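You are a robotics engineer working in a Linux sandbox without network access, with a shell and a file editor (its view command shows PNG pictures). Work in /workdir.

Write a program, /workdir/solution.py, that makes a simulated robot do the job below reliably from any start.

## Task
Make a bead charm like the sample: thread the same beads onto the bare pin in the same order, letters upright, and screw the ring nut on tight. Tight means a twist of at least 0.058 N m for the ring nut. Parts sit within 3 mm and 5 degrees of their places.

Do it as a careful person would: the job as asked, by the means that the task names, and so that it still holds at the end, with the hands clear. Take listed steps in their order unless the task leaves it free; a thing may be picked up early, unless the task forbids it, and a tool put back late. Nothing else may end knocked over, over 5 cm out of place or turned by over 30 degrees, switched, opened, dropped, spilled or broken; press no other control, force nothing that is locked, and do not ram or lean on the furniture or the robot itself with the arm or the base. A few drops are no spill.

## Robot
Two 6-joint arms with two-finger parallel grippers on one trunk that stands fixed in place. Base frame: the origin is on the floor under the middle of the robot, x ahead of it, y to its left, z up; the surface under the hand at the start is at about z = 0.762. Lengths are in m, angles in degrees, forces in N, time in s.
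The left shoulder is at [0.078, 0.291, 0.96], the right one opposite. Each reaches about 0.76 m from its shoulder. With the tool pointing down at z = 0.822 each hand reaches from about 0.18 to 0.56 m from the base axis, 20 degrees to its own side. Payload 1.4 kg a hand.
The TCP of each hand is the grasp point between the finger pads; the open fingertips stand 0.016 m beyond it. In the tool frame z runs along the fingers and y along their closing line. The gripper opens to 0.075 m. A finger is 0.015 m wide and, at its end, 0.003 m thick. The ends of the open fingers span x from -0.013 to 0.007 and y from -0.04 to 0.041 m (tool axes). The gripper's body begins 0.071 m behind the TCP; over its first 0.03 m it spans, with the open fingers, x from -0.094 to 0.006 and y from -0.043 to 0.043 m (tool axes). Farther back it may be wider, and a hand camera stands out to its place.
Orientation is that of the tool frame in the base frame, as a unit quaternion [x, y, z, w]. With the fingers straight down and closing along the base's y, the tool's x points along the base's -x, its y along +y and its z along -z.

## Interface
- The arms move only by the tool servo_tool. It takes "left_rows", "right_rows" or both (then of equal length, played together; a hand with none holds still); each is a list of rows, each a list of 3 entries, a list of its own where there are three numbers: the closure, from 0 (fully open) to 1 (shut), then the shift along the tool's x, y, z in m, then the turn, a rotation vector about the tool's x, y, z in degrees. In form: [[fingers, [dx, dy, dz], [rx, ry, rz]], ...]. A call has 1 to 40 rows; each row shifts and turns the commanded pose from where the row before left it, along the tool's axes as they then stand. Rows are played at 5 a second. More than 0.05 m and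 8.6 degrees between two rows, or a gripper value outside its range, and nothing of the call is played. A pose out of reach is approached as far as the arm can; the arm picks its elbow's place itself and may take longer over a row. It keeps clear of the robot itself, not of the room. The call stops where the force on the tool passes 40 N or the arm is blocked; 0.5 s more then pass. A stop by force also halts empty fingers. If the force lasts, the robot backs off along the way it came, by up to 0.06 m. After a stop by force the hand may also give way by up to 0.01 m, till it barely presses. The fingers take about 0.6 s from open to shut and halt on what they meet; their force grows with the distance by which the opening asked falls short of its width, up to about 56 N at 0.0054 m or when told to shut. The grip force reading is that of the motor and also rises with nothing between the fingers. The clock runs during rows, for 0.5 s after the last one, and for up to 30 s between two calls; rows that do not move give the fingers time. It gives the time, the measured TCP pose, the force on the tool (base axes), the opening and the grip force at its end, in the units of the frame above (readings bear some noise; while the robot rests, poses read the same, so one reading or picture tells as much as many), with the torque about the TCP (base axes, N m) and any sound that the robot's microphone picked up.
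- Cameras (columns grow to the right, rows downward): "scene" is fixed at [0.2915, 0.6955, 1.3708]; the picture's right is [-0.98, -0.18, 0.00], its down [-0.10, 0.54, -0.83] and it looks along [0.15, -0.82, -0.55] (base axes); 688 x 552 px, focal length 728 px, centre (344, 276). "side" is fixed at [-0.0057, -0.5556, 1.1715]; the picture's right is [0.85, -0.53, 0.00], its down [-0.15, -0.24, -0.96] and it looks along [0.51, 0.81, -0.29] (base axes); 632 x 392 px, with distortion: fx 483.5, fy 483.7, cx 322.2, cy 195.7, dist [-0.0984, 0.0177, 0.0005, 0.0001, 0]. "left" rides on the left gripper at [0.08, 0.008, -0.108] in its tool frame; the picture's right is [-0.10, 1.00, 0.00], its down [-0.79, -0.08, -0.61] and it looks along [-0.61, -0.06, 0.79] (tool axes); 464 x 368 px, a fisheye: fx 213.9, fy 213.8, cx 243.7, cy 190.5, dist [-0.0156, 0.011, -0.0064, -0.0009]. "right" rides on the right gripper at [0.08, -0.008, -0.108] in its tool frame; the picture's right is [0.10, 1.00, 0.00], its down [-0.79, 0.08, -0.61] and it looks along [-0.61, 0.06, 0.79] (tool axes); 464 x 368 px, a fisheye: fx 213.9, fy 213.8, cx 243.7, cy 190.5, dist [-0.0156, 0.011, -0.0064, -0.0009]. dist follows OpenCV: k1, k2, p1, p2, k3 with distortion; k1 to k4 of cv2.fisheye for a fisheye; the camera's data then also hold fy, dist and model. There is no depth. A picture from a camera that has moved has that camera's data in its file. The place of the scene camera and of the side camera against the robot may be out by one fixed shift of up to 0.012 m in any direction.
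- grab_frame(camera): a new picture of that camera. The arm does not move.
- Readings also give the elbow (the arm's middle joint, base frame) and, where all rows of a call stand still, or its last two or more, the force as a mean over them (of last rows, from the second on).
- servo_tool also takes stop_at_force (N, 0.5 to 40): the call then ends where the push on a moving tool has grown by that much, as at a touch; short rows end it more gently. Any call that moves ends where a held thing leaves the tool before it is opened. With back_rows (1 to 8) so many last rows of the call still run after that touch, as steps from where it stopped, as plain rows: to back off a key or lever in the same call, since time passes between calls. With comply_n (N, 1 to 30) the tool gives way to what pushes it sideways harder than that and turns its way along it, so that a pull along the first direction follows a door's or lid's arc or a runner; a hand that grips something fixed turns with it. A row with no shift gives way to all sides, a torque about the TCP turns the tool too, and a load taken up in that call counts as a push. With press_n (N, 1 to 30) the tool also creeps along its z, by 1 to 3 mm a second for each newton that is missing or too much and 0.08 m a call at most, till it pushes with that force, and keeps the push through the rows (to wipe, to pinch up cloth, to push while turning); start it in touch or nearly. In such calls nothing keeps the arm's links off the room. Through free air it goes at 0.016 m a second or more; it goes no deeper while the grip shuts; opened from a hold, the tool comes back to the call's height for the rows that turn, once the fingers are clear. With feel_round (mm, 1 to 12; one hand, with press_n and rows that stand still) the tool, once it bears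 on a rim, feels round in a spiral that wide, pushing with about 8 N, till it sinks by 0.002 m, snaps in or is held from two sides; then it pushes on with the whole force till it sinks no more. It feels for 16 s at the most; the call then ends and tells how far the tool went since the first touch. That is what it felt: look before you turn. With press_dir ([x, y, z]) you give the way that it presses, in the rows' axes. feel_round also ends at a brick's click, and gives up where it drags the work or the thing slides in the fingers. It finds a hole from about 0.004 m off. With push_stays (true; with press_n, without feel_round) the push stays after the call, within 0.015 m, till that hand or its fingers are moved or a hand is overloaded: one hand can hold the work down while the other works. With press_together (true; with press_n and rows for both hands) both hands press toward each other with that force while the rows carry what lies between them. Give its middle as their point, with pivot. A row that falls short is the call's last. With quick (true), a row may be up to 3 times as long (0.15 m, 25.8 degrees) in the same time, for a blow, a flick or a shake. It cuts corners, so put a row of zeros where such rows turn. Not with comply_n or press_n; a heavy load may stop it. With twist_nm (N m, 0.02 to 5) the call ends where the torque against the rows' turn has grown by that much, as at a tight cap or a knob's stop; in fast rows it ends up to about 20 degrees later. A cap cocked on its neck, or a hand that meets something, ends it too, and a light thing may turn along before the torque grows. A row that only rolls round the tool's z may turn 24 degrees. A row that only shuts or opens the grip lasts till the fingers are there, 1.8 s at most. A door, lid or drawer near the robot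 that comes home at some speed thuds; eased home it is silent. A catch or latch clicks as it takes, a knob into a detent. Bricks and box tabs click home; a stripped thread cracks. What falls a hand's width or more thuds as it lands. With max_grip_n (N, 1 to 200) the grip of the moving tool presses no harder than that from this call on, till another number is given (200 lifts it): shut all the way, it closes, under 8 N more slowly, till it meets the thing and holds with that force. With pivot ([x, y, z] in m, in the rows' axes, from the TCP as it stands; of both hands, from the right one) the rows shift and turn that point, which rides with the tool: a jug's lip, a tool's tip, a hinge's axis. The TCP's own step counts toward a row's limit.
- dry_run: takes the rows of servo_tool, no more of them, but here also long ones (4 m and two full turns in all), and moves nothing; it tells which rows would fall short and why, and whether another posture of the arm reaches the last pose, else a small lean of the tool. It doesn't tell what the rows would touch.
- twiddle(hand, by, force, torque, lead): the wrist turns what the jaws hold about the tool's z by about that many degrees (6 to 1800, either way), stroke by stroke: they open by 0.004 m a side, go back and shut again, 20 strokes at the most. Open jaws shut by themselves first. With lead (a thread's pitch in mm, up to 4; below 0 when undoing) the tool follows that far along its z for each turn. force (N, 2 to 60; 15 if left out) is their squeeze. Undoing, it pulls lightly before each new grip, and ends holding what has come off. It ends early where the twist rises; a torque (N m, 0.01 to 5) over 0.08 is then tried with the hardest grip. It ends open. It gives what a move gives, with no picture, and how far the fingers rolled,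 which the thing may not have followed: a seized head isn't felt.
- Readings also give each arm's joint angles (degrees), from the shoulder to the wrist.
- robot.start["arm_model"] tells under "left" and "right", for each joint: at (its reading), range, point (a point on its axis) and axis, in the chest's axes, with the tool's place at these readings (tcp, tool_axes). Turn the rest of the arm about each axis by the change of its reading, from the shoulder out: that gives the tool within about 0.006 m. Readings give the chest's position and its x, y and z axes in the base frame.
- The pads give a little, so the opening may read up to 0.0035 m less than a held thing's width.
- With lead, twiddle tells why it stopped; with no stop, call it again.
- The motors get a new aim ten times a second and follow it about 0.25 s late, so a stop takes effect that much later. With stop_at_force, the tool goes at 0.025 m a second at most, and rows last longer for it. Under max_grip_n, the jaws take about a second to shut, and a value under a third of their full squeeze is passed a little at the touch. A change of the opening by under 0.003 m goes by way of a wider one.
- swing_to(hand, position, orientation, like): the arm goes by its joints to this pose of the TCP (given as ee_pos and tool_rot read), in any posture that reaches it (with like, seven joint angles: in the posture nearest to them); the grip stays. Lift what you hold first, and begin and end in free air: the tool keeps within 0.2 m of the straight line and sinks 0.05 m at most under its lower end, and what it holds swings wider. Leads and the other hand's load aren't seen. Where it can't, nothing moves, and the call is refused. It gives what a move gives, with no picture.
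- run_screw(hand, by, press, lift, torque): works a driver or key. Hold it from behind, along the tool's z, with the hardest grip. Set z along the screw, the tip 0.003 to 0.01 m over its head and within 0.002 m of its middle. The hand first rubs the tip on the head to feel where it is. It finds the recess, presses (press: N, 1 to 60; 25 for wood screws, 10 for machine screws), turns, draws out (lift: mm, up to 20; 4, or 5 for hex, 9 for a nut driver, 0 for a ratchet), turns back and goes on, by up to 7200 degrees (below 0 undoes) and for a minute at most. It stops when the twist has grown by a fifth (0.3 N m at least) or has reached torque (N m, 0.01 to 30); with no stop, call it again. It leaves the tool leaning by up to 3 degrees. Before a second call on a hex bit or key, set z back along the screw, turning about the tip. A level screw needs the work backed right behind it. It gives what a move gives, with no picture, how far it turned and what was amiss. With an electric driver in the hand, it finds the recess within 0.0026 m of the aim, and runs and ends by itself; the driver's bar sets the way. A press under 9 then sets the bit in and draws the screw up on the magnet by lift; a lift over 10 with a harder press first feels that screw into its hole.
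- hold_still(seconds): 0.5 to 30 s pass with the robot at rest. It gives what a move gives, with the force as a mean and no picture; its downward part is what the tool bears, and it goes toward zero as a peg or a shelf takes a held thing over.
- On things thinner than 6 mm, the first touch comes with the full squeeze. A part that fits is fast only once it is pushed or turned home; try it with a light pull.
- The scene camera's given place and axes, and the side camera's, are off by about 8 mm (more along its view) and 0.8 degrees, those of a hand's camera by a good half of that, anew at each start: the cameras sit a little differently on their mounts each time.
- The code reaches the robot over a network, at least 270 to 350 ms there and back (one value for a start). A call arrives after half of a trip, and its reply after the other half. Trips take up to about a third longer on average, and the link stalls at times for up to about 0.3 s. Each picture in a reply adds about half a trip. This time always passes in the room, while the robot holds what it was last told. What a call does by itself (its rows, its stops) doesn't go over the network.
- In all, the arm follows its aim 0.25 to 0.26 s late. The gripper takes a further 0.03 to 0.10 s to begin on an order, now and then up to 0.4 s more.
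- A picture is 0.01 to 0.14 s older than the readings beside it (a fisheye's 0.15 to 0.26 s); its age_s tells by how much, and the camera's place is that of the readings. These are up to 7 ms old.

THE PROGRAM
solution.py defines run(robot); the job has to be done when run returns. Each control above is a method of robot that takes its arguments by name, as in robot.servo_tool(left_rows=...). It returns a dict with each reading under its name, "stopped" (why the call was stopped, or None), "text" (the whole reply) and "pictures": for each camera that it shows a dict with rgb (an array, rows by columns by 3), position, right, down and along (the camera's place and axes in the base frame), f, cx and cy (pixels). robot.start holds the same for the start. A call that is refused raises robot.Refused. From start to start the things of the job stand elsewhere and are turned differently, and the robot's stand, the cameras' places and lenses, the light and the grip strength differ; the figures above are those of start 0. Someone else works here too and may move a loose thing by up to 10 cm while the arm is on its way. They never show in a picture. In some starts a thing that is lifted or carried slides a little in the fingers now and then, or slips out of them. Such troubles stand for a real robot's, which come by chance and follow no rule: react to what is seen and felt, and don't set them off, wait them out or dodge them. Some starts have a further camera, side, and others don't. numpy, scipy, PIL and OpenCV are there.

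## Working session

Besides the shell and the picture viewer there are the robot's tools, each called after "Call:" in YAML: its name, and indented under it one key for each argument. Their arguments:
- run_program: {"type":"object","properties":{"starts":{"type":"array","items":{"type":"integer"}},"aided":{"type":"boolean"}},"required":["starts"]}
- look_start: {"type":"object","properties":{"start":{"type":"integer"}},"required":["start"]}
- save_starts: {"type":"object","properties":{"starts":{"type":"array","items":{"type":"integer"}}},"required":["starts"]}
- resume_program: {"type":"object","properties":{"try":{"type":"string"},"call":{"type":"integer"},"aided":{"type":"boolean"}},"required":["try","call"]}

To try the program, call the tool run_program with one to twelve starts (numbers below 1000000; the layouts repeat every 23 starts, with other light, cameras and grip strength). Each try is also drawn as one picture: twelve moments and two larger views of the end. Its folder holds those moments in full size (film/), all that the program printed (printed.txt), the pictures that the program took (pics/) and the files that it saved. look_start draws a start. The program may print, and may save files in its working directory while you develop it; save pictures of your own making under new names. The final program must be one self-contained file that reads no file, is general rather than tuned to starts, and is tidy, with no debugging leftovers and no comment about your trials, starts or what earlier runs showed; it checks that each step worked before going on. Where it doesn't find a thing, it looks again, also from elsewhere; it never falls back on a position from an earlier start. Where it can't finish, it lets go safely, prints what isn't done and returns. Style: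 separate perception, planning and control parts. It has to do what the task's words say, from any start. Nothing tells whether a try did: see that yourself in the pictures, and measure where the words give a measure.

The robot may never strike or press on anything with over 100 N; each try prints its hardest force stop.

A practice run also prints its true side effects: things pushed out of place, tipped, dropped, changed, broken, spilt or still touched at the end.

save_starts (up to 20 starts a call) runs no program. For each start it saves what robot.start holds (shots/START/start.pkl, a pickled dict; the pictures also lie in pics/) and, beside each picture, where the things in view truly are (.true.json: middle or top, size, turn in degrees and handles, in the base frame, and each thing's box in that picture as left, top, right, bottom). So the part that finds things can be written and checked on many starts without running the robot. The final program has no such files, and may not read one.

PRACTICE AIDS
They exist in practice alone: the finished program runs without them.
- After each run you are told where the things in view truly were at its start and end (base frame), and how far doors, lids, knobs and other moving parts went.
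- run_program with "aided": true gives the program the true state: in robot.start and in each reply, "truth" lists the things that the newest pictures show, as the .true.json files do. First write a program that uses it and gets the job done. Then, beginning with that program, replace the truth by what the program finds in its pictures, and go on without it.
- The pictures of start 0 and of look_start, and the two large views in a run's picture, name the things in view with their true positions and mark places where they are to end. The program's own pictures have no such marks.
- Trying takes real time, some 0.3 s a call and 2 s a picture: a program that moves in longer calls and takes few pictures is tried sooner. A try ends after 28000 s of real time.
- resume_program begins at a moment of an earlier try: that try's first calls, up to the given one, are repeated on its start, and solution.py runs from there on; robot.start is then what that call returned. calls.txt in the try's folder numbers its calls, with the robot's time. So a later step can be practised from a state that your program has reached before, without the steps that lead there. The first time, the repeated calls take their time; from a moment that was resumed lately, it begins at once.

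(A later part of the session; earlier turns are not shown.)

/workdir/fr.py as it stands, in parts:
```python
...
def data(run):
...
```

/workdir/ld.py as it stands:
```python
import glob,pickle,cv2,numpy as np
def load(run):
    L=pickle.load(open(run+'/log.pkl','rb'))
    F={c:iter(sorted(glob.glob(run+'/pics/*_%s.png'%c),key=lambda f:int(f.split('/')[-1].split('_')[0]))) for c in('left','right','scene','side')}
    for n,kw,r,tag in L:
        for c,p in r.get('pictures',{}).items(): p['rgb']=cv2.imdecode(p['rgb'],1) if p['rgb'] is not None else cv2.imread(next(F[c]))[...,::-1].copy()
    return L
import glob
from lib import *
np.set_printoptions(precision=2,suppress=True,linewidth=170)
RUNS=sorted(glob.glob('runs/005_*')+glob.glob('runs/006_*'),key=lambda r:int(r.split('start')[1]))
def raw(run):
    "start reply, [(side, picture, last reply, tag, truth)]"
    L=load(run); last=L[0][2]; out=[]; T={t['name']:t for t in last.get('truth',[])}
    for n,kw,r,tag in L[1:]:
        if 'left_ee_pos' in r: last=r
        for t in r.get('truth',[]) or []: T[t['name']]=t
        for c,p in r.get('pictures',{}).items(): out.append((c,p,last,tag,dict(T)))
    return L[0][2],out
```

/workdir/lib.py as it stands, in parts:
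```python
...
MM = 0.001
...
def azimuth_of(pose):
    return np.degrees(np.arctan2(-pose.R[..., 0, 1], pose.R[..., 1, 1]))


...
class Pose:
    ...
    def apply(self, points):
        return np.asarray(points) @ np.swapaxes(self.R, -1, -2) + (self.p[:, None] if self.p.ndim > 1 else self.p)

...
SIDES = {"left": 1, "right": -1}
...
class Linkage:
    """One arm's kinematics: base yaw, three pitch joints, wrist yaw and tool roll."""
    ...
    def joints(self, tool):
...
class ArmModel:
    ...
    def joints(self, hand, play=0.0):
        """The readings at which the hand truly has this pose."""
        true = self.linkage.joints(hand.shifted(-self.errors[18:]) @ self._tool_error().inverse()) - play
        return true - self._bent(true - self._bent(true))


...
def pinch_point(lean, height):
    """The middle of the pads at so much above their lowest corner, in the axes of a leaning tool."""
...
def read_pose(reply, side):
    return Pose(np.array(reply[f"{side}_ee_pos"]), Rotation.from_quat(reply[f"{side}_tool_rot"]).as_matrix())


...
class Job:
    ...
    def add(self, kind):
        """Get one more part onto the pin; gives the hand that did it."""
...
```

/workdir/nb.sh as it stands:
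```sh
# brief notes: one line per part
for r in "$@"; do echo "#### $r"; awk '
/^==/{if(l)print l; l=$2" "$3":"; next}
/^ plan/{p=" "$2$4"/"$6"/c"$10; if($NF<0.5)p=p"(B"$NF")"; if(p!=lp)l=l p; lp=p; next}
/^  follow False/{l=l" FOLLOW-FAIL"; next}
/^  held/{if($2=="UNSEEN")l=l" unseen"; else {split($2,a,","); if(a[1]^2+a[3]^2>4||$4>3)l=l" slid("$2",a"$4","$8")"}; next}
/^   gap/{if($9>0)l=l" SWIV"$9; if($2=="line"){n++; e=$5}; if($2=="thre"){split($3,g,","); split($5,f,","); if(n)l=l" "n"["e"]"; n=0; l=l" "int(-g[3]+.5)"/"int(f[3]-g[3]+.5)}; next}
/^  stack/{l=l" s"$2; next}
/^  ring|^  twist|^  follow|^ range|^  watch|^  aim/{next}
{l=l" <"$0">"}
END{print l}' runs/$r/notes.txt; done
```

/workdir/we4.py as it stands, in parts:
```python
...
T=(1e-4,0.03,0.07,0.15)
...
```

Call:
run_program:
  starts: [2,3,6,7,8,10,12,14,15,17,21,22]
  aided: true

```text
start 2: the program ran to its end; ended at 1361 s after 749 calls; force stops 1, the hardest at 40 N; side effects: none; picture: runs/027_start2/film.png
truly, at the start (base frame, m): black disc bead middle [0.334, -0.04, 0.768], turned 70.0 degrees; teal barrel bead middle [0.447, -0.199, 0.773], turned 154.0 degrees; green letter bead middle [0.505, -0.104, 0.771], turned -145.0 degrees; yellow letter bead middle [0.381, -0.043, 0.771], turned 80.0 degrees; orange letter bead middle [0.515, -0.142, 0.771], turned 102.0 degrees; pink letter bead middle [0.291, 0.162, 0.771], turned 28.0 degrees; white disc bead middle [0.652, 0.013, 0.768], turned -157.0 degrees; purple round bead middle [0.638, 0.131, 0.771], turned -120.0 degrees; ring nut middle [0.397, -0.138, 0.779], turned -104.0 degrees; folder middle [0.395, 0.379, 0.81], turned -88.0 degrees; folder middle [0.395, 0.383, 0.8], turned -93.0 degrees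; folder middle [0.395, 0.401, 0.79], turned -85.0 degrees; folder middle [0.395, 0.391, 0.778], turned -92.0 degrees; folder middle [0.395, 0.395, 0.766], turned -87.0 degrees; charm pin middle [0.46, -0.095, 0.855], turned -90.0 degrees; yellow disc bead middle [0.353, 0.025, 0.774], turned -90.0 degrees
truly, at the end (base frame, m): black disc bead middle [0.461, -0.095, 0.796], turned 58.0 degrees; teal barrel bead middle [0.46, -0.095, 0.813], turned -148.0 degrees; green letter bead middle [0.46, -0.096, 0.833], turned -73.0 degrees; yellow letter bead middle [0.46, -0.095, 0.851], turned 32.0 degrees; orange letter bead middle [0.46, -0.095, 0.869], turned 19.0 degrees; pink letter bead middle [0.46, -0.095, 0.887], turned -72.0 degrees; white disc bead middle [0.46, -0.095, 0.902], turned -167.0 degrees; purple round bead middle [0.46, -0.095, 0.917], turned -163.0 degrees; ring nut middle [0.46, -0.095, 0.944], turned 103.0 degrees; paste tub lid middle [0.41, 0.652, 0.908], turned -90.0 degrees; folder middle [0.395, 0.379, 0.81], turned -88.0 degrees; folder middle [0.395, 0.383, 0.8], turned -93.0 degrees; folder middle [0.395, 0.401, 0.79], turned -85.0 degrees; folder middle [0.395, 0.391, 0.778], turned -92.0 degrees; folder middle [0.395, 0.395, 0.766], turned -87.0 degrees; paste tub middle [0.41, 0.652, 0.836], turned -90.0 degrees
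The charm is made and its nut is tight.

start 3: the program ran to its end; ended at 1245 s after 693 calls; force stops 0; side effects: none; picture: runs/027_start3/film.png
truly, at the start (base frame, m): black disc bead middle [0.327, 0.079, 0.774], turned -55.0 degrees; teal barrel bead middle [0.38, -0.108, 0.773], turned 91.0 degrees; green letter bead middle [0.604, -0.001, 0.771], turned -140.0 degrees; yellow letter bead middle [0.302, 0.011, 0.771], turned 67.0 degrees; orange letter bead middle [0.509, -0.06, 0.771], turned -158.0 degrees; pink letter bead middle [0.558, -0.079, 0.771], turned -24.0 degrees; white disc bead middle [0.473, -0.193, 0.768], turned -59.0 degrees; purple round bead middle [0.3, 0.177, 0.771], turned -9.0 degrees; ring nut middle [0.37, -0.19, 0.779], turned -27.0 degrees; yellow disc bead middle [0.353, 0.025, 0.774], turned -90.0 degrees; red round bead middle [0.408, 0.08, 0.777], turned -91.0 degrees; charm pin middle [0.46, -0.095, 0.855], turned -90.0 degrees; bead board middle [0.435, 0.08, 0.765], turned -90.0 degrees; white letter bead middle [0.463, 0.135, 0.777], turned -82.0 degrees; sample charm middle [0.541, -0.3, 0.866], turned -60.0 degrees; blue barrel bead middle [0.518, 0.08, 0.779], turned -99.0 degrees
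truly, at the end (base frame, m): black disc bead middle [0.46, -0.095, 0.796], turned -56.0 degrees; teal barrel bead middle [0.46, -0.095, 0.813], turned 96.0 degrees; green letter bead middle [0.46, -0.095, 0.833], turned -138.0 degrees; yellow letter bead middle [0.46, -0.095, 0.851], turned -64.0 degrees; orange letter bead middle [0.46, -0.095, 0.869], turned -140.0 degrees; pink letter bead middle [0.46, -0.095, 0.887], turned -66.0 degrees; white disc bead middle [0.461, -0.095, 0.902], turned -42.0 degrees; purple round bead middle [0.461, -0.095, 0.917], turned -79.0 degrees; ring nut middle [0.46, -0.095, 0.944], turned -37.0 degrees; paste tub lid middle [0.41, 0.652, 0.908], turned -90.0 degrees; folder middle [0.395, 0.379, 0.81], turned -88.0 degrees; folder middle [0.395, 0.383, 0.8], turned -93.0 degrees; folder middle [0.395, 0.401, 0.79], turned -85.0 degrees; folder middle [0.395, 0.391, 0.778], turned -92.0 degrees; folder middle [0.395, 0.395, 0.766], turned -87.0 degrees; paste tub middle [0.41, 0.652, 0.836], turned -90.0 degrees
The charm is made and its nut is tight.

start 6: the program ran to its end; ended at 1194 s after 688 calls; force stops 0; side effects: none; picture: runs/027_start6/film.png
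truly, at the start (base frame, m): black disc bead middle [0.637, 0.085, 0.768], turned 151.0 degrees; teal barrel bead middle [0.673, 0.18, 0.773], turned 100.0 degrees; green letter bead middle [0.365, -0.007, 0.771], turned 4.0 degrees; yellow letter bead middle [0.496, 0.11, 0.771], turned -167.0 degrees; orange letter bead middle [0.401, 0.109, 0.771], turned -47.0 degrees; pink letter bead middle [0.452, 0.117, 0.771], turned -123.0 degrees; white disc bead middle [0.451, -0.11, 0.768], turned -25.0 degrees; purple round bead middle [0.465, -0.056, 0.771], turned -129.0 degrees; ring nut middle [0.544, 0.066, 0.779], turned -65.0 degrees; yellow disc bead middle [0.353, 0.175, 0.774], turned -90.0 degrees; red round bead middle [0.408, 0.23, 0.777], turned -91.0 degrees; charm pin middle [0.46, 0.055, 0.855], turned -90.0 degrees; bead board middle [0.435, 0.23, 0.765], turned -90.0 degrees; white letter bead middle [0.463, 0.285, 0.777], turned -82.0 degrees; blue barrel bead middle [0.518, 0.23, 0.779], turned -99.0 degrees; sample charm middle [0.575, -0.099, 0.866], turned -61.0 degrees
truly, at the end (base frame, m): black disc bead middle [0.46, 0.055, 0.796], turned 142.0 degrees; teal barrel bead middle [0.46, 0.055, 0.813], turned 73.0 degrees; green letter bead middle [0.461, 0.055, 0.833], turned 32.0 degrees; yellow letter bead middle [0.46, 0.055, 0.851], turned -133.0 degrees; orange letter bead middle [0.461, 0.055, 0.869], turned -38.0 degrees; pink letter bead middle [0.461, 0.055, 0.887], turned -129.0 degrees; white disc bead middle [0.46, 0.055, 0.902], turned -22.0 degrees; purple round bead middle [0.46, 0.055, 0.917], turned -127.0 degrees; ring nut middle [0.46, 0.055, 0.944], turned -103.0 degrees; folder middle [0.395, 0.529, 0.81], turned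 -88.0 degrees; folder middle [0.395, 0.533, 0.8], turned -93.0 degrees; folder middle [0.395, 0.551, 0.79], turned -85.0 degrees; folder middle [0.395, 0.541, 0.778], turned -92.0 degrees; folder middle [0.395, 0.545, 0.766], turned -87.0 degrees; red round bead middle [0.408, 0.23, 0.777], turned -91.0 degrees; white letter bead middle [0.463, 0.285, 0.777], turned -82.0 degrees
The charm is made and its nut is tight.

start 7: the program ran to its end; ended at 1267 s after 691 calls; force stops 0; side effects: none; picture: runs/027_start7/film.png
truly, at the start (base frame, m): black disc bead middle [0.527, -0.071, 0.768], turned -60.0 degrees; teal barrel bead middle [0.582, 0.22, 0.773], turned -176.0 degrees; green letter bead middle [0.337, 0.32, 0.777], turned -61.0 degrees; yellow letter bead middle [0.42, 0.13, 0.771], turned -147.0 degrees; orange letter bead middle [0.362, -0.028, 0.771], turned -118.0 degrees; pink letter bead middle [0.433, 0.024, 0.771], turned -77.0 degrees; white disc bead middle [0.542, 0.074, 0.768], turned 77.0 degrees; purple round bead middle [0.306, 0.143, 0.771], turned 42.0 degrees; ring nut middle [0.349, 0.025, 0.779], turned 98.0 degrees; yellow disc bead middle [0.344, 0.225, 0.774], turned -86.0 degrees; charm pin middle [0.46, 0.105, 0.855], turned -90.0 degrees; red round bead middle [0.395, 0.284, 0.777], turned -87.0 degrees; bead board middle [0.422, 0.286, 0.765], turned -86.0 degrees; white letter bead middle [0.446, 0.343, 0.777], turned -78.0 degrees; blue barrel bead middle [0.505, 0.292, 0.779], turned -95.0 degrees
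truly, at the end (base frame, m): black disc bead middle [0.459, 0.105, 0.796], turned -50.0 degrees; teal barrel bead middle [0.46, 0.105, 0.813], turned 147.0 degrees; green letter bead middle [0.46, 0.105, 0.833], turned -133.0 degrees; yellow letter bead middle [0.459, 0.105, 0.851], turned -143.0 degrees; orange letter bead middle [0.46, 0.105, 0.869], turned -144.0 degrees; pink letter bead middle [0.46, 0.105, 0.887], turned -54.0 degrees; white disc bead middle [0.46, 0.105, 0.902], turned 40.0 degrees; purple round bead middle [0.46, 0.105, 0.917], turned 57.0 degrees; ring nut middle [0.46, 0.105, 0.944], turned 78.0 degrees; folder middle [0.395, 0.579, 0.81], turned -88.0 degrees; folder middle [0.395, 0.583, 0.8], turned -93.0 degrees; folder middle [0.395, 0.601, 0.79], turned -85.0 degrees; folder middle [0.395, 0.591, 0.778], turned -92.0 degrees; folder middle [0.395, 0.595, 0.766], turned -87.0 degrees; red round bead middle [0.395, 0.285, 0.777], turned -87.0 degrees; white letter bead middle [0.446, 0.343, 0.777], turned -78.0 degrees
The charm is made and its nut is tight.

start 8: the program ran to its end; ended at 852 s after 549 calls; force stops 0; side effects: charm pin tipped; picture: runs/027_start8/film.png
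truly, at the start (base frame, m): black disc bead middle [0.416, 0.115, 0.772], turned 154.0 degrees; teal barrel bead middle [0.388, 0.025, 0.773], turned 44.0 degrees; green letter bead middle [0.636, 0.206, 0.771], turned -5.0 degrees; yellow letter bead middle [0.466, 0.189, 0.777], turned 134.0 degrees; orange letter bead middle [0.412, -0.157, 0.771], turned -34.0 degrees; pink letter bead middle [0.45, 0.065, 0.771], turned 68.0 degrees; white disc bead middle [0.528, -0.106, 0.768], turned -49.0 degrees; purple round bead middle [0.343, 0.081, 0.771], turned -105.0 degrees; ring nut middle [0.45, 0.009, 0.779], turned -164.0 degrees; folder middle [0.445, 0.479, 0.81], turned -88.0 degrees; folder middle [0.445, 0.483, 0.8], turned -93.0 degrees; folder middle [0.445, 0.501, 0.79], turned -85.0 degrees; folder middle [0.445, 0.491, 0.778], turned -92.0 degrees; folder middle [0.445, 0.495, 0.766], turned -87.0 degrees; charm pin middle [0.51, 0.005, 0.855], turned -90.0 degrees; yellow disc bead middle [0.365, 0.147, 0.774], turned -87.0 degrees
truly, at the end (base frame, m): black disc bead middle [0.479, 0.007, 0.793], turned -77.0 degrees; teal barrel bead middle [0.462, 0.007, 0.791], turned 104.0 degrees; green letter bead middle [0.442, 0.008, 0.788], turned -97.0 degrees; yellow letter bead middle [0.424, 0.008, 0.785], turned 88.0 degrees; orange letter bead middle [0.407, 0.009, 0.783], turned -96.0 degrees; pink letter bead middle [0.389, 0.009, 0.78], turned 102.0 degrees; white disc bead middle [0.374, 0.009, 0.778], turned -94.0 degrees; purple round bead middle [0.359, 0.01, 0.776], turned -85.0 degrees; ring nut middle [0.332, 0.01, 0.773], turned -108.0 degrees; folder middle [0.445, 0.479, 0.81], turned -88.0 degrees; folder middle [0.445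, 0.483, 0.8], turned -93.0 degrees; folder middle [0.445, 0.501, 0.79], turned -85.0 degrees; folder middle [0.445, 0.491, 0.778], turned -92.0 degrees; folder middle [0.445, 0.495, 0.766], turned -87.0 degrees; paste tub lid middle [0.46, 0.752, 0.908], turned -90.0 degrees; white letter bead middle [0.469, 0.263, 0.777], turned -79.0 degrees
Stopped: the nut didn't come tight. Not done: tighten the nut.

start 10: the program ran to its end; ended at 1718 s after 1000 calls; force stops 0; side effects: none; picture: runs/027_start10/film.png
truly, at the start (base frame, m): black disc bead middle [0.316, 0.022, 0.768], turned 87.0 degrees; teal barrel bead middle [0.337, -0.119, 0.773], turned -111.0 degrees; green letter bead middle [0.61, 0.108, 0.771], turned -22.0 degrees; yellow letter bead middle [0.455, 0.062, 0.777], turned -113.0 degrees; orange letter bead middle [0.409, -0.001, 0.771], turned 25.0 degrees; pink letter bead middle [0.365, -0.198, 0.771], turned -42.0 degrees; white disc bead middle [0.294, 0.21, 0.768], turned -57.0 degrees; purple round bead middle [0.495, 0.075, 0.777], turned 153.0 degrees; ring nut middle [0.473, -0.194, 0.779], turned 11.0 degrees; yellow disc bead middle [0.338, 0.083, 0.774], turned -90.0 degrees; red round bead middle [0.393, 0.138, 0.777], turned -91.0 degrees; charm pin middle [0.46, -0.045, 0.855], turned -90.0 degrees; bead board middle [0.42, 0.138, 0.765], turned -90.0 degrees; white letter bead middle [0.449, 0.193, 0.777], turned -82.0 degrees; blue barrel bead middle [0.503, 0.138, 0.779], turned -99.0 degrees; sample charm middle [0.549, -0.249, 0.866], turned -83.0 degrees
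truly, at the end (base frame, m): black disc bead middle [0.461, -0.045, 0.796], turned 55.0 degrees; teal barrel bead middle [0.46, -0.045, 0.813], turned -133.0 degrees; green letter bead middle [0.46, -0.046, 0.833], turned -60.0 degrees; yellow letter bead middle [0.46, -0.045, 0.851], turned -141.0 degrees; orange letter bead middle [0.46, -0.045, 0.869], turned 15.0 degrees; pink letter bead middle [0.46, -0.046, 0.887], turned -75.0 degrees; white disc bead middle [0.46, -0.046, 0.902], turned 173.0 degrees; purple round bead middle [0.46, -0.046, 0.917], turned 128.0 degrees; ring nut middle [0.46, -0.045, 0.944], turned -24.0 degrees; charm pin middle [0.46, -0.045, 0.855], turned -90.0 degrees; yellow disc bead middle [0.338, 0.083, 0.774], turned -90.0 degrees; sample charm middle [0.549, -0.249, 0.866], turned -83.0 degrees; blue barrel bead middle [0.503, 0.138, 0.779], turned -99.0 degrees; red round bead middle [0.393, 0.138, 0.777], turned -91.0 degrees; bead board middle [0.42, 0.138, 0.765], turned -90.0 degrees; white letter bead middle [0.449, 0.193, 0.777], turned -82.0 degrees
EXC RuntimeError('call cap')

start 12: the program ran to its end; ended at 1282 s after 666 calls; force stops 0; side effects: none; picture: runs/027_start12/film.png
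truly, at the start (base frame, m): black disc bead middle [0.482, -0.05, 0.768], turned -66.0 degrees; teal barrel bead middle [0.403, 0.111, 0.773], turned -177.0 degrees; green letter bead middle [0.376, 0.267, 0.777], turned 84.0 degrees; yellow letter bead middle [0.346, 0.1, 0.771], turned -115.0 degrees; orange letter bead middle [0.52, 0.364, 0.775], turned 38.0 degrees; pink letter bead middle [0.505, 0.026, 0.771], turned 67.0 degrees; white disc bead middle [0.313, 0.192, 0.768], turned 153.0 degrees; purple round bead middle [0.517, 0.11, 0.771], turned 56.0 degrees; ring nut middle [0.682, 0.142, 0.779], turned 64.0 degrees; yellow disc bead middle [0.385, 0.207, 0.774], turned -86.0 degrees; red round bead middle [0.436, 0.266, 0.777], turned -87.0 degrees; bead board middle [0.463, 0.267, 0.765], turned -86.0 degrees; charm pin middle [0.46, 0.105, 0.855], turned -90.0 degrees; white letter bead middle [0.487, 0.324, 0.777], turned -78.0 degrees; blue barrel bead middle [0.546, 0.273, 0.779], turned -95.0 degrees; folder middle [0.395, 0.579, 0.81], turned -88.0 degrees
truly, at the end (base frame, m): black disc bead middle [0.46, 0.105, 0.796], turned -79.0 degrees; teal barrel bead middle [0.46, 0.105, 0.813], turned 149.0 degrees; green letter bead middle [0.46, 0.105, 0.833], turned 48.0 degrees; yellow letter bead middle [0.459, 0.105, 0.851], turned -112.0 degrees; orange letter bead middle [0.459, 0.105, 0.869], turned -44.0 degrees; pink letter bead middle [0.459, 0.105, 0.887], turned 25.0 degrees; white disc bead middle [0.459, 0.105, 0.902], turned 101.0 degrees; purple round bead middle [0.459, 0.105, 0.917], turned 9.0 degrees; ring nut middle [0.46, 0.105, 0.944], turned -139.0 degrees; folder middle [0.395, 0.579, 0.81], turned -88.0 degrees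; folder middle [0.395, 0.583, 0.8], turned -93.0 degrees; folder middle [0.395, 0.601, 0.79], turned -85.0 degrees; folder middle [0.395, 0.591, 0.778], turned -92.0 degrees; folder middle [0.395, 0.595, 0.766], turned -87.0 degrees; red round bead middle [0.436, 0.266, 0.777], turned -87.0 degrees; yellow disc bead middle [0.385, 0.207, 0.774], turned -86.0 degrees
The charm is made and its nut is tight.

start 14: the program ran to its end; ended at 1954 s after 1000 calls; force stops 0; side effects: charm pin tipped; charm bead was pushed out of place; charm ring is still touched; picture: runs/027_start14/film.png
truly, at the start (base frame, m): black disc bead middle [0.49, -0.149, 0.768], turned -110.0 degrees; teal barrel bead middle [0.36, -0.1, 0.773], turned -94.0 degrees; green letter bead middle [0.343, 0.156, 0.771], turned 92.0 degrees; yellow letter bead middle [0.349, 0.233, 0.771], turned -156.0 degrees; orange letter bead middle [0.562, -0.022, 0.771], turned -144.0 degrees; pink letter bead middle [0.347, -0.042, 0.771], turned -168.0 degrees; white disc bead middle [0.643, 0.169, 0.768], turned -37.0 degrees; purple round bead middle [0.453, 0.002, 0.771], turned 55.0 degrees; ring nut middle [0.344, 0.011, 0.779], turned -48.0 degrees; yellow disc bead middle [0.403, 0.075, 0.774], turned -90.0 degrees; red round bead middle [0.458, 0.13, 0.777], turned -91.0 degrees; charm pin middle [0.51, -0.045, 0.855], turned -90.0 degrees; bead board middle [0.485, 0.13, 0.765], turned -90.0 degrees; white letter bead middle [0.513, 0.185, 0.777], turned -82.0 degrees; folder middle [0.445, 0.429, 0.81], turned -88.0 degrees; blue barrel bead middle [0.568, 0.13, 0.779], turned -99.0 degrees
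truly, at the end (base frame, m): black disc bead middle [0.463, -0.047, 0.774], turned 143.0 degrees; teal barrel bead middle [0.452, -0.061, 0.773], turned 143.0 degrees; green letter bead middle [0.44, -0.077, 0.773], turned -39.0 degrees; yellow letter bead middle [0.43, -0.091, 0.773], turned -39.0 degrees; orange letter bead middle [0.418, -0.106, 0.775], turned -37.0 degrees; pink letter bead middle [0.408, -0.12, 0.774], turned 141.0 degrees; white disc bead middle [0.399, -0.132, 0.775], turned 143.0 degrees; purple round bead middle [0.389, -0.145, 0.774], turned -38.0 degrees; ring nut middle [0.371, -0.169, 0.774], turned -37.0 degrees; charm pin middle [0.427, -0.094, 0.774], turned -37.0 degrees; yellow disc bead middle [0.441, 0.093, 0.774], turned 6.0 degrees; sample charm middle [0.664, -0.142, 0.866], turned -88.0 degrees; red round bead middle [0.458, 0.131, 0.777], turned -91.0 degrees; folder middle [0.445, 0.429, 0.81], turned -88.0 degrees; folder middle [0.445, 0.433, 0.8], turned -93.0 degrees; bead board middle [0.485, 0.132, 0.765], turned -90.0 degrees
EXC RuntimeError('call cap')

start 15: the program ran to its end; ended at 1371 s after 717 calls; force stops 0; side effects: none; picture: runs/027_start15/film.png
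truly, at the start (base frame, m): black disc bead middle [0.293, 0.292, 0.768], turned -87.0 degrees; teal barrel bead middle [0.509, 0.2, 0.779], turned -26.0 degrees; green letter bead middle [0.446, 0.064, 0.774], turned -160.0 degrees; yellow letter bead middle [0.645, 0.358, 0.771], turned 115.0 degrees; orange letter bead middle [0.29, 0.377, 0.771], turned -115.0 degrees; pink letter bead middle [0.508, 0.124, 0.771], turned -16.0 degrees; white disc bead middle [0.52, 0.37, 0.772], turned -113.0 degrees; purple round bead middle [0.512, 0.018, 0.771], turned 97.0 degrees; ring nut middle [0.371, 0.094, 0.779], turned 141.0 degrees; sample charm middle [0.452, -0.111, 0.866], turned -122.0 degrees; yellow disc bead middle [0.353, 0.225, 0.774], turned -90.0 degrees; red round bead middle [0.408, 0.28, 0.777], turned -91.0 degrees; bead board middle [0.435, 0.28, 0.765], turned -90.0 degrees; white letter bead middle [0.463, 0.335, 0.777], turned -82.0 degrees; folder middle [0.395, 0.579, 0.81], turned -88.0 degrees; folder middle [0.395, 0.583, 0.8], turned -93.0 degrees
truly, at the end (base frame, m): black disc bead middle [0.46, 0.105, 0.796], turned -136.0 degrees; teal barrel bead middle [0.46, 0.105, 0.813], turned -62.0 degrees; green letter bead middle [0.46, 0.105, 0.833], turned 17.0 degrees; yellow letter bead middle [0.46, 0.105, 0.851], turned 38.0 degrees; orange letter bead middle [0.46, 0.105, 0.869], turned 132.0 degrees; pink letter bead middle [0.46, 0.105, 0.887], turned -57.0 degrees; white disc bead middle [0.46, 0.105, 0.902], turned 125.0 degrees; purple round bead middle [0.46, 0.105, 0.917], turned 92.0 degrees; ring nut middle [0.46, 0.105, 0.944], turned 83.0 degrees; folder middle [0.395, 0.579, 0.81], turned -88.0 degrees; folder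 middle [0.395, 0.583, 0.8], turned -93.0 degrees; sample charm middle [0.452, -0.111, 0.866], turned -122.0 degrees; folder middle [0.395, 0.601, 0.79], turned -85.0 degrees; folder middle [0.395, 0.591, 0.778], turned -92.0 degrees; folder middle [0.395, 0.595, 0.766], turned -87.0 degrees; red round bead middle [0.408, 0.28, 0.777], turned -91.0 degrees
The charm is made and its nut is tight.

start 17: the program ran to its end; ended at 1260 s after 657 calls; force stops 1, the hardest at 40 N; side effects: none; picture: runs/027_start17/film.png
truly, at the start (base frame, m): black disc bead middle [0.384, -0.028, 0.768], turned -117.0 degrees; teal barrel bead middle [0.52, -0.085, 0.773], turned 14.0 degrees; green letter bead middle [0.364, -0.166, 0.771], turned -142.0 degrees; yellow letter bead middle [0.366, -0.078, 0.771], turned -82.0 degrees; orange letter bead middle [0.697, -0.034, 0.771], turned -156.0 degrees; pink letter bead middle [0.332, -0.064, 0.771], turned 87.0 degrees; white disc bead middle [0.514, 0.079, 0.774], turned -127.0 degrees; purple round bead middle [0.413, -0.11, 0.771], turned 140.0 degrees; ring nut middle [0.516, -0.133, 0.779], turned 172.0 degrees; yellow disc bead middle [0.353, 0.075, 0.774], turned -90.0 degrees; red round bead middle [0.408, 0.13, 0.777], turned -91.0 degrees; charm pin middle [0.46, -0.045, 0.855], turned -90.0 degrees; bead board middle [0.435, 0.13, 0.765], turned -90.0 degrees; white letter bead middle [0.463, 0.185, 0.777], turned -82.0 degrees; blue barrel bead middle [0.518, 0.13, 0.779], turned -99.0 degrees; sample charm middle [0.656, -0.147, 0.866], turned -90.0 degrees
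truly, at the end (base frame, m): black disc bead middle [0.46, -0.045, 0.796], turned -137.0 degrees; teal barrel bead middle [0.46, -0.046, 0.813], turned -71.0 degrees; green letter bead middle [0.46, -0.045, 0.833], turned -139.0 degrees; yellow letter bead middle [0.46, -0.045, 0.851], turned -155.0 degrees; orange letter bead middle [0.46, -0.045, 0.869], turned -155.0 degrees; pink letter bead middle [0.46, -0.045, 0.887], turned 129.0 degrees; white disc bead middle [0.46, -0.045, 0.902], turned -135.0 degrees; purple round bead middle [0.46, -0.045, 0.917], turned 134.0 degrees; ring nut middle [0.46, -0.045, 0.944], turned 105.0 degrees; folder middle [0.395, 0.429, 0.81], turned -88.0 degrees; folder middle [0.395, 0.433, 0.8], turned -93.0 degrees; folder middle [0.395, 0.451, 0.79], turned -85.0 degrees; folder middle [0.395, 0.441, 0.778], turned -92.0 degrees; folder middle [0.395, 0.445, 0.766], turned -87.0 degrees; paste tub middle [0.41, 0.702, 0.836], turned -90.0 degrees; charm pin middle [0.46, -0.045, 0.855], turned -92.0 degrees
The charm is made and its nut is tight.

start 21: the program ran to its end; ended at 1184 s after 753 calls; force stops 0; side effects: charm pin tipped; picture: runs/027_start21/film.png
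truly, at the start (base frame, m): black disc bead middle [0.35, -0.11, 0.768], turned -25.0 degrees; teal barrel bead middle [0.42, 0.006, 0.773], turned 10.0 degrees; green letter bead middle [0.683, 0.28, 0.771], turned -109.0 degrees; yellow letter bead middle [0.351, 0.18, 0.771], turned -44.0 degrees; orange letter bead middle [0.498, -0.131, 0.771], turned -37.0 degrees; pink letter bead middle [0.404, -0.061, 0.771], turned -104.0 degrees; white disc bead middle [0.43, -0.151, 0.768], turned 43.0 degrees; purple round bead middle [0.415, 0.179, 0.777], turned -105.0 degrees; ring nut middle [0.667, 0.176, 0.779], turned -25.0 degrees; folder middle [0.445, 0.479, 0.81], turned -88.0 degrees; folder middle [0.445, 0.483, 0.8], turned -93.0 degrees; folder middle [0.445, 0.501, 0.79], turned -85.0 degrees; folder middle [0.445, 0.491, 0.778], turned -92.0 degrees; folder middle [0.445, 0.495, 0.766], turned -87.0 degrees; paste tub lid middle [0.46, 0.752, 0.908], turned -90.0 degrees; paste tub middle [0.46, 0.752, 0.836], turned -90.0 degrees
truly, at the end (base frame, m): black disc bead middle [0.476, 0.037, 0.782], turned 56.0 degrees; teal barrel bead middle [0.462, 0.047, 0.782], turned 56.0 degrees; green letter bead middle [0.447, 0.06, 0.781], turned -126.0 degrees; yellow letter bead middle [0.432, 0.071, 0.78], turned -128.0 degrees; orange letter bead middle [0.418, 0.082, 0.78], turned 98.0 degrees; pink letter bead middle [0.404, 0.093, 0.779], turned -129.0 degrees; white disc bead middle [0.392, 0.103, 0.78], turned 52.0 degrees; purple round bead middle [0.378, 0.114, 0.778], turned -100.0 degrees; ring nut middle [0.357, 0.131, 0.778], turned 50.0 degrees; folder middle [0.445, 0.479, 0.81], turned -88.0 degrees; folder middle [0.445, 0.483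, 0.8], turned -93.0 degrees; folder middle [0.445, 0.501, 0.79], turned -85.0 degrees; folder middle [0.445, 0.491, 0.778], turned -92.0 degrees; folder middle [0.445, 0.495, 0.766], turned -87.0 degrees; paste tub lid middle [0.46, 0.752, 0.908], turned -90.0 degrees; sample charm middle [0.592, -0.11, 0.866], turned -81.0 degrees
Stopped: the nut didn't come tight. Not done: tighten the nut.

start 22: the program ran to its end; ended at 1197 s after 660 calls; force stops 0; side effects: none; picture: runs/027_start22/film.png
truly, at the start (base frame, m): black disc bead middle [0.298, 0.126, 0.768], turned -56.0 degrees; teal barrel bead middle [0.505, 0.171, 0.779], turned 59.0 degrees; green letter bead middle [0.474, 0.077, 0.771], turned 92.0 degrees; yellow letter bead middle [0.59, 0.289, 0.777], turned 130.0 degrees; orange letter bead middle [0.366, -0.017, 0.771], turned -178.0 degrees; pink letter bead middle [0.363, 0.333, 0.771], turned 79.0 degrees; white disc bead middle [0.254, -0.014, 0.768], turned -54.0 degrees; purple round bead middle [0.368, 0.111, 0.771], turned 58.0 degrees; ring nut middle [0.524, -0.135, 0.779], turned 16.0 degrees; charm pin middle [0.41, 0.055, 0.855], turned -90.0 degrees; yellow disc bead middle [0.381, 0.216, 0.774], turned -103.0 degrees; red round bead middle [0.448, 0.257, 0.777], turned -104.0 degrees; bead board middle [0.474, 0.251, 0.765], turned -103.0 degrees; white letter bead middle [0.514, 0.298, 0.777], turned -95.0 degrees; blue barrel bead middle [0.555, 0.232, 0.779], turned -112.0 degrees; sample charm middle [0.603, 0.011, 0.866], turned -69.0 degrees
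truly, at the end (base frame, m): black disc bead middle [0.41, 0.055, 0.796], turned -71.0 degrees; teal barrel bead middle [0.41, 0.055, 0.813], turned 27.0 degrees; green letter bead middle [0.41, 0.055, 0.833], turned 135.0 degrees; yellow letter bead middle [0.41, 0.056, 0.851], turned 30.0 degrees; orange letter bead middle [0.41, 0.055, 0.869], turned 122.0 degrees; pink letter bead middle [0.41, 0.055, 0.887], turned -55.0 degrees; white disc bead middle [0.41, 0.055, 0.902], turned -36.0 degrees; purple round bead middle [0.41, 0.055, 0.917], turned 56.0 degrees; ring nut middle [0.41, 0.055, 0.944], turned -16.0 degrees; folder middle [0.345, 0.529, 0.81], turned -88.0 degrees; folder middle [0.345, 0.533, 0.8], turned -93.0 degrees; folder middle [0.345, 0.551, 0.79], turned -85.0 degrees; folder middle [0.345, 0.541, 0.778], turned -92.0 degrees; folder middle [0.345, 0.545, 0.766], turned -87.0 degrees; paste tub lid middle [0.36, 0.802, 0.908], turned -90.0 degrees; yellow disc bead middle [0.381, 0.216, 0.774], turned -103.0 degrees
The charm is made and its nut is tight.
```

```bash
cd /workdir; for s in 2 3 6 7 8 10 12 14 15 17 21 22; do echo -n "$s: "; sed -n '/^== ring/,$p' runs/027_start$s/notes.txt | grep "gap" | awk '{split($5,f,","); split($3,g,","); if($2=="thre") printf("[%.1f/%.1f] ", g[3], g[3]-f[3]); if ($2=="hove") printf("H%s ", $5)}' | cut -c1-200; done; python3 - <<'EOF'
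import pickle,numpy as np
for s in (2,3,6,7,8,10):
    D=pickle.load(open('/workdir/runs/027_start%d/data.pkl'%s,'rb')); seen=set(); o=[]
    for d in D:
        if d['back'] not in seen: seen.add(d['back']); o.append('%.1f'%(d['aim'][2]*1e3))
    print(s,o)
EOF
sh nb.sh 027_start2 027_start8 027_start10 027_start14 027_start17 027_start21 | grep -v "^ <" | grep "!!\|####\|^ring" | cut -c1-900
```

```text
2: H0.7,-0.7,1.4 [-3.7/-4.5] 
3: H-0.4,-0.2,0.7 [-3.4/-4.5] 
6: H0.4,1.0,1.3 [-4.1/-4.5] 
7: H0.3,0.2,2.4 [-1.8/-4.5] [-2.3/-4.5] 
8: H0.3,-0.1,1.7 [1.1/-0.5] [-1.3/-3.5] [-2.5/-4.5] 
10: H-0.2,0.4,1.7 [0.9/-1.5] [-2.6/-4.5] 
12: H0.2,0.9,2.3 [-2.6/-4.5] 
14: H1.0,-0.3,0.5 [-0.6/-1.5] [8.4/7.5] [8.2/7.5] [7.3/6.5] 
15: H0.8,0.4,1.3 [1.8/-0.5] [-2.9/-4.5] 
17: H-0.4,-0.4,0.9 [-2.9/-4.5] 
21: H0.7,-0.2,1.7 [-3.6/-4.5] 
22: H0.9,-0.9,0.7 [-1.2/-1.5] [1.1/-0.5] [0.9/-0.5] [-4.0/-4.5] 
2 ['935.9', '935.8', '935.8', '935.8', '935.8', '935.7', '935.8', '935.8', '935.8']
3 ['935.8', '935.6', '935.9', '935.8', '935.8', '935.9', '935.8', '935.3', '935.2']
6 ['936.0', '936.0', '935.9', '935.9', '935.8', '935.8', '935.8', '935.7', '935.7']
7 ['935.9', '935.9', '935.9', '934.2', '933.7', '933.6', '933.6', '933.5', '933.4']
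8 ['935.8', '935.7', '935.9', '935.7', '934.8', '934.7', '935.3', '935.0', '934.4']
10 ['935.9', '935.8', '935.8', '935.7', '935.6', '935.1', '935.3', '934.7', '934.8', '934.6']
#### 027_start2
green letter: R-24/10r-10*/c36.5 R-21/10r-10*/c35.9 <!! pick Setback stopped in row 3 (right hand): the force on the tool passed its limit at 40 N (the readings are from after the stop); the commanded pose is now the measured one> < > recover> R-21/10r-10*/c45.5 R-23/10r-10*/c47.4 < > set_down> R15/35/c0.0 R1/35/c4.1 3[-0.9,-0.3,0.6] 7/7 11/11 s-0.95 s0.60
ring nut: R70/50/c1.8 R77/50/c2.7 1[0.3,-0.3,0.8] 4/5 < > look_at> < read btEKAMwp 0.14> <end t 1360.50 calls 750 cpu 188>
#### 027_start8
ring nut: R8/50/c3.1 R5/50/c4.5 2[0.1,0.4,1.3] 0/1 3[-0.7,0.4,1.7] 1/4 4[0.2,-0.3,1.7] 3/5 <!! tighten Unfinished the nut didn't come tight> < > recover> <end t 851.40 calls 550 cpu 155>
#### 027_start10
white disc: R150/35r-10/c8.7 R150/35r-10/c16.2 slid(-1.4,0.3,-1.7,a0,t9) 4[-0.1,-0.6,0.7] -1/-1 2[-0.2,-0.4,0.5] 0/0 2[0.7,-0.6,0.6] 0/0 4[-0.1,-0.8,1.0] 0/0 2[0.5,-0.3,-0.1] -1/0 2[-0.3,-1.1,0.7] 0/0 3[-0.2,-0.5,0.8] 0/0 2[-1.1,-1.0,1.2] 6/6 6/6 1[0.3,-0.9,0.4] 0/-1 1[0.4,-0.5,1.1] 6/6 6/6 <!! thread Setback the pin doesn't go into the hole> < > recover> < > set_down> L-50/35/c0.0 L-50/35/c0.5 4[-1.4,0.6,0.0] 6/7 11/11 s0.84 s-0.36 < > jog> s-0.13 s0.57
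ring nut: R19/35/c0.0 R11/35/c0.8 3[0.4,0.8,1.4] 0/2 2[0.0,1.1,2.7] 3/5 <EXC RuntimeError('call cap')> <end t 1717.50 calls 1001 cpu 197>
#### 027_start14
ring nut: L-56/35/c0.0 L-46/35/c1.5 2[1.4,1.0,0.5] 1/2 4[2.1,-1.2,0.9] -7/-7 4[1.6,0.1,0.7] -7/-6 4[1.0,0.3,0.6] -6/-6 <!! hover Setback no clear view of the pin's tip> < > recover> < > set_down> <!! travel Setback stopped in row 12 (left hand): the arm was blocked; the commanded pose is now the measured one> < > look_at> < > sweep> < > sweep> L-106/40/c0.7 R26/35*/c33.3 R33/45r-10*/c23.6 <!! check_load Setback the ring nut isn't held as it should be> < > recover> < > look_at> L-23/35/c0.2(B0.46) L-26/30r10*/c36.5(B0.43) FOLLOW-FAIL FOLLOW-FAIL < > set_down> R45/45r10*/c19.7 R49/40*/c32.0 FOLLOW-FAIL <!! pick Setback the fingers can't get down to the ring nut> < > recover> L-72/35*/c27.3 < gone> < > look_at> L-22/35/c0.0(B0.39) < gone> < > look_at> <  ROUTE 1 29.2,23.3,35.6> R148/35/c1.7(B0.35) < gone> < > look_at> L-49/25*/c19.3(B0.48) L-53/30r-10*/c33.2 <!! check_load Setback the ring 
#### 027_start17
orange letter: R25/45/c4.0 <!! travel Setback the arm was held back> < > recover> R25/45/c14.0 R23/45/c27.6 slid(-2.5,-0.5,-2.3,a0,t1) 3[-0.0,0.3,-0.7] 5/5 11/11 s-0.83 s0.55
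ring nut: R-13/30/c1.5 R-17/30/c2.3 3[-0.7,0.3,1.4] 3/5 < > look_at> < read btEKAMwp 0.16> <end t 1260.20 calls 658 cpu 166>
#### 027_start21
ring nut: L-30/40/c1.5 L-26/40/c1.1 4[0.3,0.6,1.2] 4/5 <!! tighten Unfinished the nut didn't come tight> < > recover> <end t 1184.10 calls 754 cpu 178>
```

```bash
cd /workdir && sed -n '/^== ring/,$p' runs/027_start14/notes.txt | cut -c1-130 | sed -n '6,16p'; for s in 8 21; do echo "## $s";  sed -n '/^ range/,$p' runs/027_start$s/notes.txt | awk '/twist/{printf("\n%s>%s op%s/%s %s", $3,$5,$7,$8,$11 $12 $13)} /ring az/{printf(" [az%s g%s r%s/%s z%s/%s B%s]",$3,$5,$7,$9,$11,$12,$14)} /range/{print}' | sed 's/\.00//g' | cut -c1-150; done; cat cm.py
```

```text
  held -0.1,-0.0,-0.1 turn 0 t1 / y-46 t1 B 0.88 cost 88.0 op 3.70
  watch d 248 aside 72 off -0.6,0.7,-0.3 clar 0.36
   gap hove 1.3,-1.7,21.0 err 1.0,-0.3,0.5 slide 3.7 swiv 0 t1 y-41 t1 pin t0  n 587
  aim 0.0
   gap line 1.6,0.1,5.2 err 1.8,0.2,0.7 slide 0.7 swiv 0 t1 y-41 t0 pin t0  n 596
   gap line 0.4,0.2,9.0 err 1.4,1.0,0.5 slide 0.1 swiv 0 t1 y-41 t1 pin t1  n 605
   gap thre 0.8,0.0,-0.6 err 1.9,-0.6,0.9 slide 0.0 swiv 0 t2 y-41 t0 pin t0  n 608
  aim 0.5
   gap line 1.1,0.3,5.0 err 2.1,-0.4,0.5 slide 0.2 swiv 0 t1 y-40 t1 pin t1  n 618
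   gap line -1.0,0.3,8.1 err 0.7,0.3,0.6 slide 0.0 swiv 0 t1 y-40 t1 pin t1  n 627
   gap line 0.6,-0.8,8.4 err 1.5,-0.0,0.9 slide 0.4 swiv 0 t1 y-40 t0 pin t0 LOST n 636
## 8
 range -30.0,96.0

45>-14 op3.20/3.20  range -30.0,96.0
 [az33 g166+-90 r166/167 z948.93/949 B0.88] [az96 g166+-0 r166/167 z949.17/949 B0.85]
126>-30 op3.70/3.70  [az96 g151+-0 r151/72 z949.17/773 B0.01]
126>-30 op0/0  [az96 g150+-90 r150/72 z949.17/773 B0]
126>-30 op0/0  [az96 g150+-90 r150/72 z949.17/773 B0]
126>-30 op0.20/0.20  [az96 g150+-90 r150/72 z949.17/773 B0]
## 21
 range -93.0,23.0

45>-73 op3.40/3.60  range -93.0,23.0
 [az-35 g106+-90 r106/110 z949.07/949 B0.86] [az23 g106+-0 r106/110 z942.40/949 B0.32]
116>-93 op20.40/20.40  [az23 g171+-30 r170/173 z945.89/949 B0.82] [az-10 g170+-0 r170/173 z947.63/949 B0.78]
83>-93 op3.80/3.40  [az23 g87+-0 r87/90 z948/948 B0.79]
116>-93 op4.70/3.40  [az23 g87+-0 r87/90 z947.90/948 B0.80]
116>-93 op4/3.90  [az23 g89+-0 r89/50 z947.90/778 B0.01]
116>-93 op0.10/0.10  [az23 g87+-90 r87/50 z947.90/778 B0.01]
116>-93 op0.10/0.10  [az23 g87+-90 r87/50 z947.90/778 B0.01]
116>-93 op0.10/0.10  [az23 g87+-90 r87/50 z947.90/778 B0.01]
import sys
from ld import *
L=pickle.load(open('runs/%s/log.pkl'%sys.argv[1],'rb')); s=sys.argv[2]; lo,hi=map(int,sys.argv[3:5])
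link=Linkage(np.array(L[0][2]["chest position"]) + (0.06, 0.3*SIDES[s], 0))
cmd=read_pose(L[0][2],s); 
for k,(n,kw,r,tag) in enumerate(L):
    if n!='servo_tool' or s+'_rows' not in kw: continue
    before=cmd
    for f,d,t in kw[s+'_rows']: cmd=cmd@Pose(np.array(d),from_rotvec(np.array(t)))
    p=read_pose(r,s)
    if k<lo: cmd=link.tool(link.joints(p)+np.clip(link.joints(cmd)-link.joints(p),-Hand.FRICTION,Hand.FRICTION))
    if lo<=k<hi: print(k,tag[-7:],'sent',((cmd.p-before.p)*1e3).round(1),'at',(p.p*1e3).round(1),'cmd-at',((cmd.p-p.p)*1e3).round(1),(link.joints(cmd)-link.joints(p)).round(1)[:4],'F',r[s+'_contact_force'])
```

```bash
cd /workdir && cat > tw.py <<'EOF'
import sys
from ld import *
run,s,n=sys.argv[1],sys.argv[2],int(sys.argv[3])
L=pickle.load(open('runs/%s/log.pkl'%run,'rb')); link=Linkage(np.array(L[0][2]["chest position"]) + (0.06, 0.3*SIDES[s], 0))
i0=[i for i,e in enumerate(L) if e[3].startswith('start_nut')][0]; T={}; pic=sum(len(e[2].get('pictures',{})) for e in L[1:i0])
for i,(nm,kw,r,tag) in enumerate(L):
    for t in r.get('truth',[]) or []: T[t['name']]=t
    if i<i0-1 or i>i0+n: continue
    if nm=='grab_frame': print(i,'pic',pic,kw['camera'],T['ring nut']['centre'],T['ring nut']['tilt'],T['charm pin']['centre']); pic+=1; continue
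    if s+'_rows' not in kw: continue
    p=read_pose(r,s); print(i,tag[-9:],len(kw[s+'_rows']),'az %.0f'%azimuth_of(p),(p.apply(pinch_point(45,6*MM))*1e3).round(1),link.joints(p).round(0),'F',r[s+'_contact_force'],'op %.1f'%(r[s+'_opening']*1e3),(r['stopped'] or '')[25:70])
EOF
python3 tw.py 027_start8 right 22;  python3 tw.py 027_start21 left 52 | grep -v "tighten 1 "
```

```text
501 pic 204 left [0.511, 0.005, 0.949] 0 [0.51, 0.005, 0.855]
503 start_nut 15 az -14 [507.5  16.4 965.8] [44. 36. 69. 38. 40. 48.] F [-5.5, -7.1, -2.5] op 3.2 
504 start_nut 4 az -14 [508.3  17.3 968.4] [44. 36. 68. 39. 39. 48.] F [-3.3, -4.7, -1.5] op 40.4 
505 face_ring 10 az 33 [509.7  18.5 973.8] [35. 25. 85. 18.  1.  3.] F [3.1, 3.0, 0.3] op 40.4 
506 pic 205 right [0.51, 0.005, 0.949] 0 [0.51, 0.005, 0.855]
507 face_ring 11 az 95 [509.   12.5 967.3] [ 25.  52.  37.  69. -43. -62.] F [-13.2, -2.3, -2.9] op 40.4 
508 pic 206 right [0.51, 0.005, 0.949] 0 [0.51, 0.005, 0.855]
509 tighten 1 az 96 [513.   13.9 970.4] [ 25.  53.  35.  70. -43. -63.] F [1.0, 1.6, 0.4] op 40.4 
510 tighten 1 az 96 [509.4  12.5 961.3] [ 25.  53.  35.  70. -43. -63.] F [4.7, 2.9, 2.8] op 40.4 
511 tighten 1 az 96 [515.7  14.3 977.2] [ 25.  53.  33.  70. -43. -63.] F [5.7, 2.5, 2.7] op 40.4 
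512 tighten 1 az 96 [508.7  12.3 957.5] [ 25.  54.  35.  71. -43. -63.] F [-10.5, -3.3, -3.8] op 40.4 
513 tighten 1 az 96 [513.4  13.1 968.6] [ 25.  53.  34.  70. -43. -63.] F [3.1, 2.2, -0.7] op 40.4 
514 tighten 1 az 96 [510.1  11.7 956.9] [ 25.  54.  35.  70. -43. -63.] F [6.3, 2.8, 3.1] op 40.4 
515 tighten 1 az 96 [513.7  13.2 968.4] [ 25.  53.  34.  70. -43. -63.] F [-4.6, -1.2, -3.1] op 40.4 
516 tighten 5 az 96 [511.8  12.5 972.5] [ 25.  53.  34.  71. -43. -63.] F [-5.4, -2.6, -2.5] op 3.7 
517 tighten 32 az -30 [511.1  13.6 979.3] [45. 51. 36. 70. 44. 69.] F [-4.7, -6.5, -2.3] op 3.7 
518 tighten 3 az -30 [510.   12.6 976. ] [45. 52. 35. 71. 44. 69.] F [-2.1, -2.9, -0.5] op 40.4 
519 face_ring 21 az 96 [505.9  11.7 957.1] [ 25.  53.  37.  70. -42. -63.] F [-12.2, -3.9, -4.2] op 40.4 
520 pic 207 right [0.332, 0.01, 0.773] 98 [0.424, 0.008, 0.786]
521 tighten 1 az 95 [512.3  14.4 970.8] [ 25.  53.  33.  71. -42. -63.] F [-7.6, -2.8, -2.7] op 40.4 
522 tighten 1 az 95 [512.   14.4 960.7] [ 25.  54.  35.  70. -43. -62.] F [-10.6, -3.6, -3.5] op 40.4 
523 tighten 1 az 96 [511.1  14.2 965. ] [ 25.  54.  33.  71. -43. -63.] F [7.4, 2.4, 0.4] op 40.4 
524 tighten 1 az 95 [516.6  15.  987.5] [ 25.  53.  30.  71. -43. -63.] F [-11.4, -3.7, -3.5] op 40.4 
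669 pic 262 right [0.511, 0.003, 0.949] 1 [0.51, 0.004, 0.855]
671 start_nut 15 az -71 [511.7  13.  948.6] [-27.  44.  52.  57.  27.  37.] F [-6.1, 2.1, -2.7] op 3.6 
672 start_nut 4 az -71 [511.9  13.1 948.7] [-27.  44.  52.  57.  27.  37.] F [-5.3, 1.7, -3.4] op 40.4 
673 face_ring 9 az -33 [520.1  12.1 949.3] [-32.  30.  79.  27.   1.   0.] F [4.6, -1.9, 0.5] op 40.4 
674 pic 263 left [0.51, 0.005, 0.949] 0 [0.51, 0.005, 0.855]
675 face_ring 11 az 26 [517.7  17.5 953.6] [-41.  56.  30.  76. -41. -59.] F [-3.2, 4.5, -1.7] op 40.4 
676 pic 264 left [0.51, 0.005, 0.949] 0 [0.51, 0.005, 0.855]
681 tighten 5 az 26 [514.4  17.4 938.6] [-41.  57.  32.  75. -42. -60.] F [-0.5, 0.0, 0.5] op 20.4 
682 tighten 30 az -90 [513.1   8.6 937.5] [-23.  49.  48.  62.  41.  58.] F [-5.0, 1.1, -0.1] op 20.4 
683 tighten 3 az -90 [509.1  10.2 932.9] [-23.  51.  45.  65.  41.  58.] F [-6.4, 1.3, -3.3] op 40.0 
684 face_ring 19 az 26 [512.3  17.8 939.8] [-41.  53.  38.  71. -40. -59.] F [-0.5, 2.3, 0.6] op 40.0 
685 pic 265 left [0.51, 0.005, 0.949] 0 [0.51, 0.005, 0.855]
686 face_ring 7 az -7 [514.7  12.6 933.9] [-37.  35.  74.  35. -20. -23.] F [8.1, -7.3, 1.5] op 40.0 
687 pic 266 left [0.51, 0.005, 0.949] 0 [0.51, 0.005, 0.855]
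695 tighten 5 az -7 [516.8  14.9 943.3] [-37.  33.  74.  34. -20. -22.] F [-2.3, 1.2, 0.6] op 3.8 
696 tighten 22 az -90 [505.8  17.2 942.7] [-23.  56.  32.  77.  41.  59.] F [9.7, -3.5, 2.4] op 3.4 
697 tighten 3 az -90 [508.3  16.2 944.5] [-23.  58.  27.  79.  42.  59.] F [6.8, -3.7, 2.0] op 39.4 
698 face_ring 19 az 26 [516.1  20.2 949. ] [-41.  52.  39.  70. -40. -59.] F [-3.9, 3.1, -1.6] op 39.4 
699 pic 267 left [0.51, 0.005, 0.948] 0 [0.51, 0.005, 0.855]
707 tighten 5 az 26 [517.   14.2 951.4] [-41.  53.  37.  71. -40. -59.] F [1.5, -1.7, 1.5] op 4.7 nd): the held thing left the tool; the comman
708 tighten 30 az -90 [504.2  16.1 939.7] [-23.  58.  29.  79.  42.  59.] F [1.9, -1.5, 0.2] op 3.4 
709 tighten 3 az -90 [507.5  14.  946.5] [-23.  56.  32.  76.  42.  59.] F [-0.6, 0.9, 0.0] op 39.6 
710 face_ring 19 az 26 [519.7  16.5 963. ] [-41.  53.  33.  73. -40. -59.] F [-0.9, 1.9, -0.5] op 39.6 
711 pic 268 left [0.51, 0.005, 0.948] 0 [0.51, 0.005, 0.855]
716 tighten 5 az 26 [513.7  16.5 948.5] [-41.  54.  34.  73. -41. -59.] F [5.1, -4.8, 1.2] op 4.0 
717 tighten 30 az -90 [508.1  14.7 946.4] [-23.  56.  31.  76.  41.  58.] F [9.2, -2.7, 1.0] op 3.9 
718 tighten 3 az -90 [512.6  10.3 954.8] [-23.  54.  34.  73.  42.  58.] F [-1.1, -0.2, -0.3] op 39.7 
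719 face_ring 19 az 26 [519.2  15.5 960.8] [-41.  53.  34.  72. -40. -59.] F [0.3, 0.4, 2.2] op 39.7 
720 pic 269 left [0.357, 0.131, 0.778] 92 [0.429, 0.073, 0.781]
```

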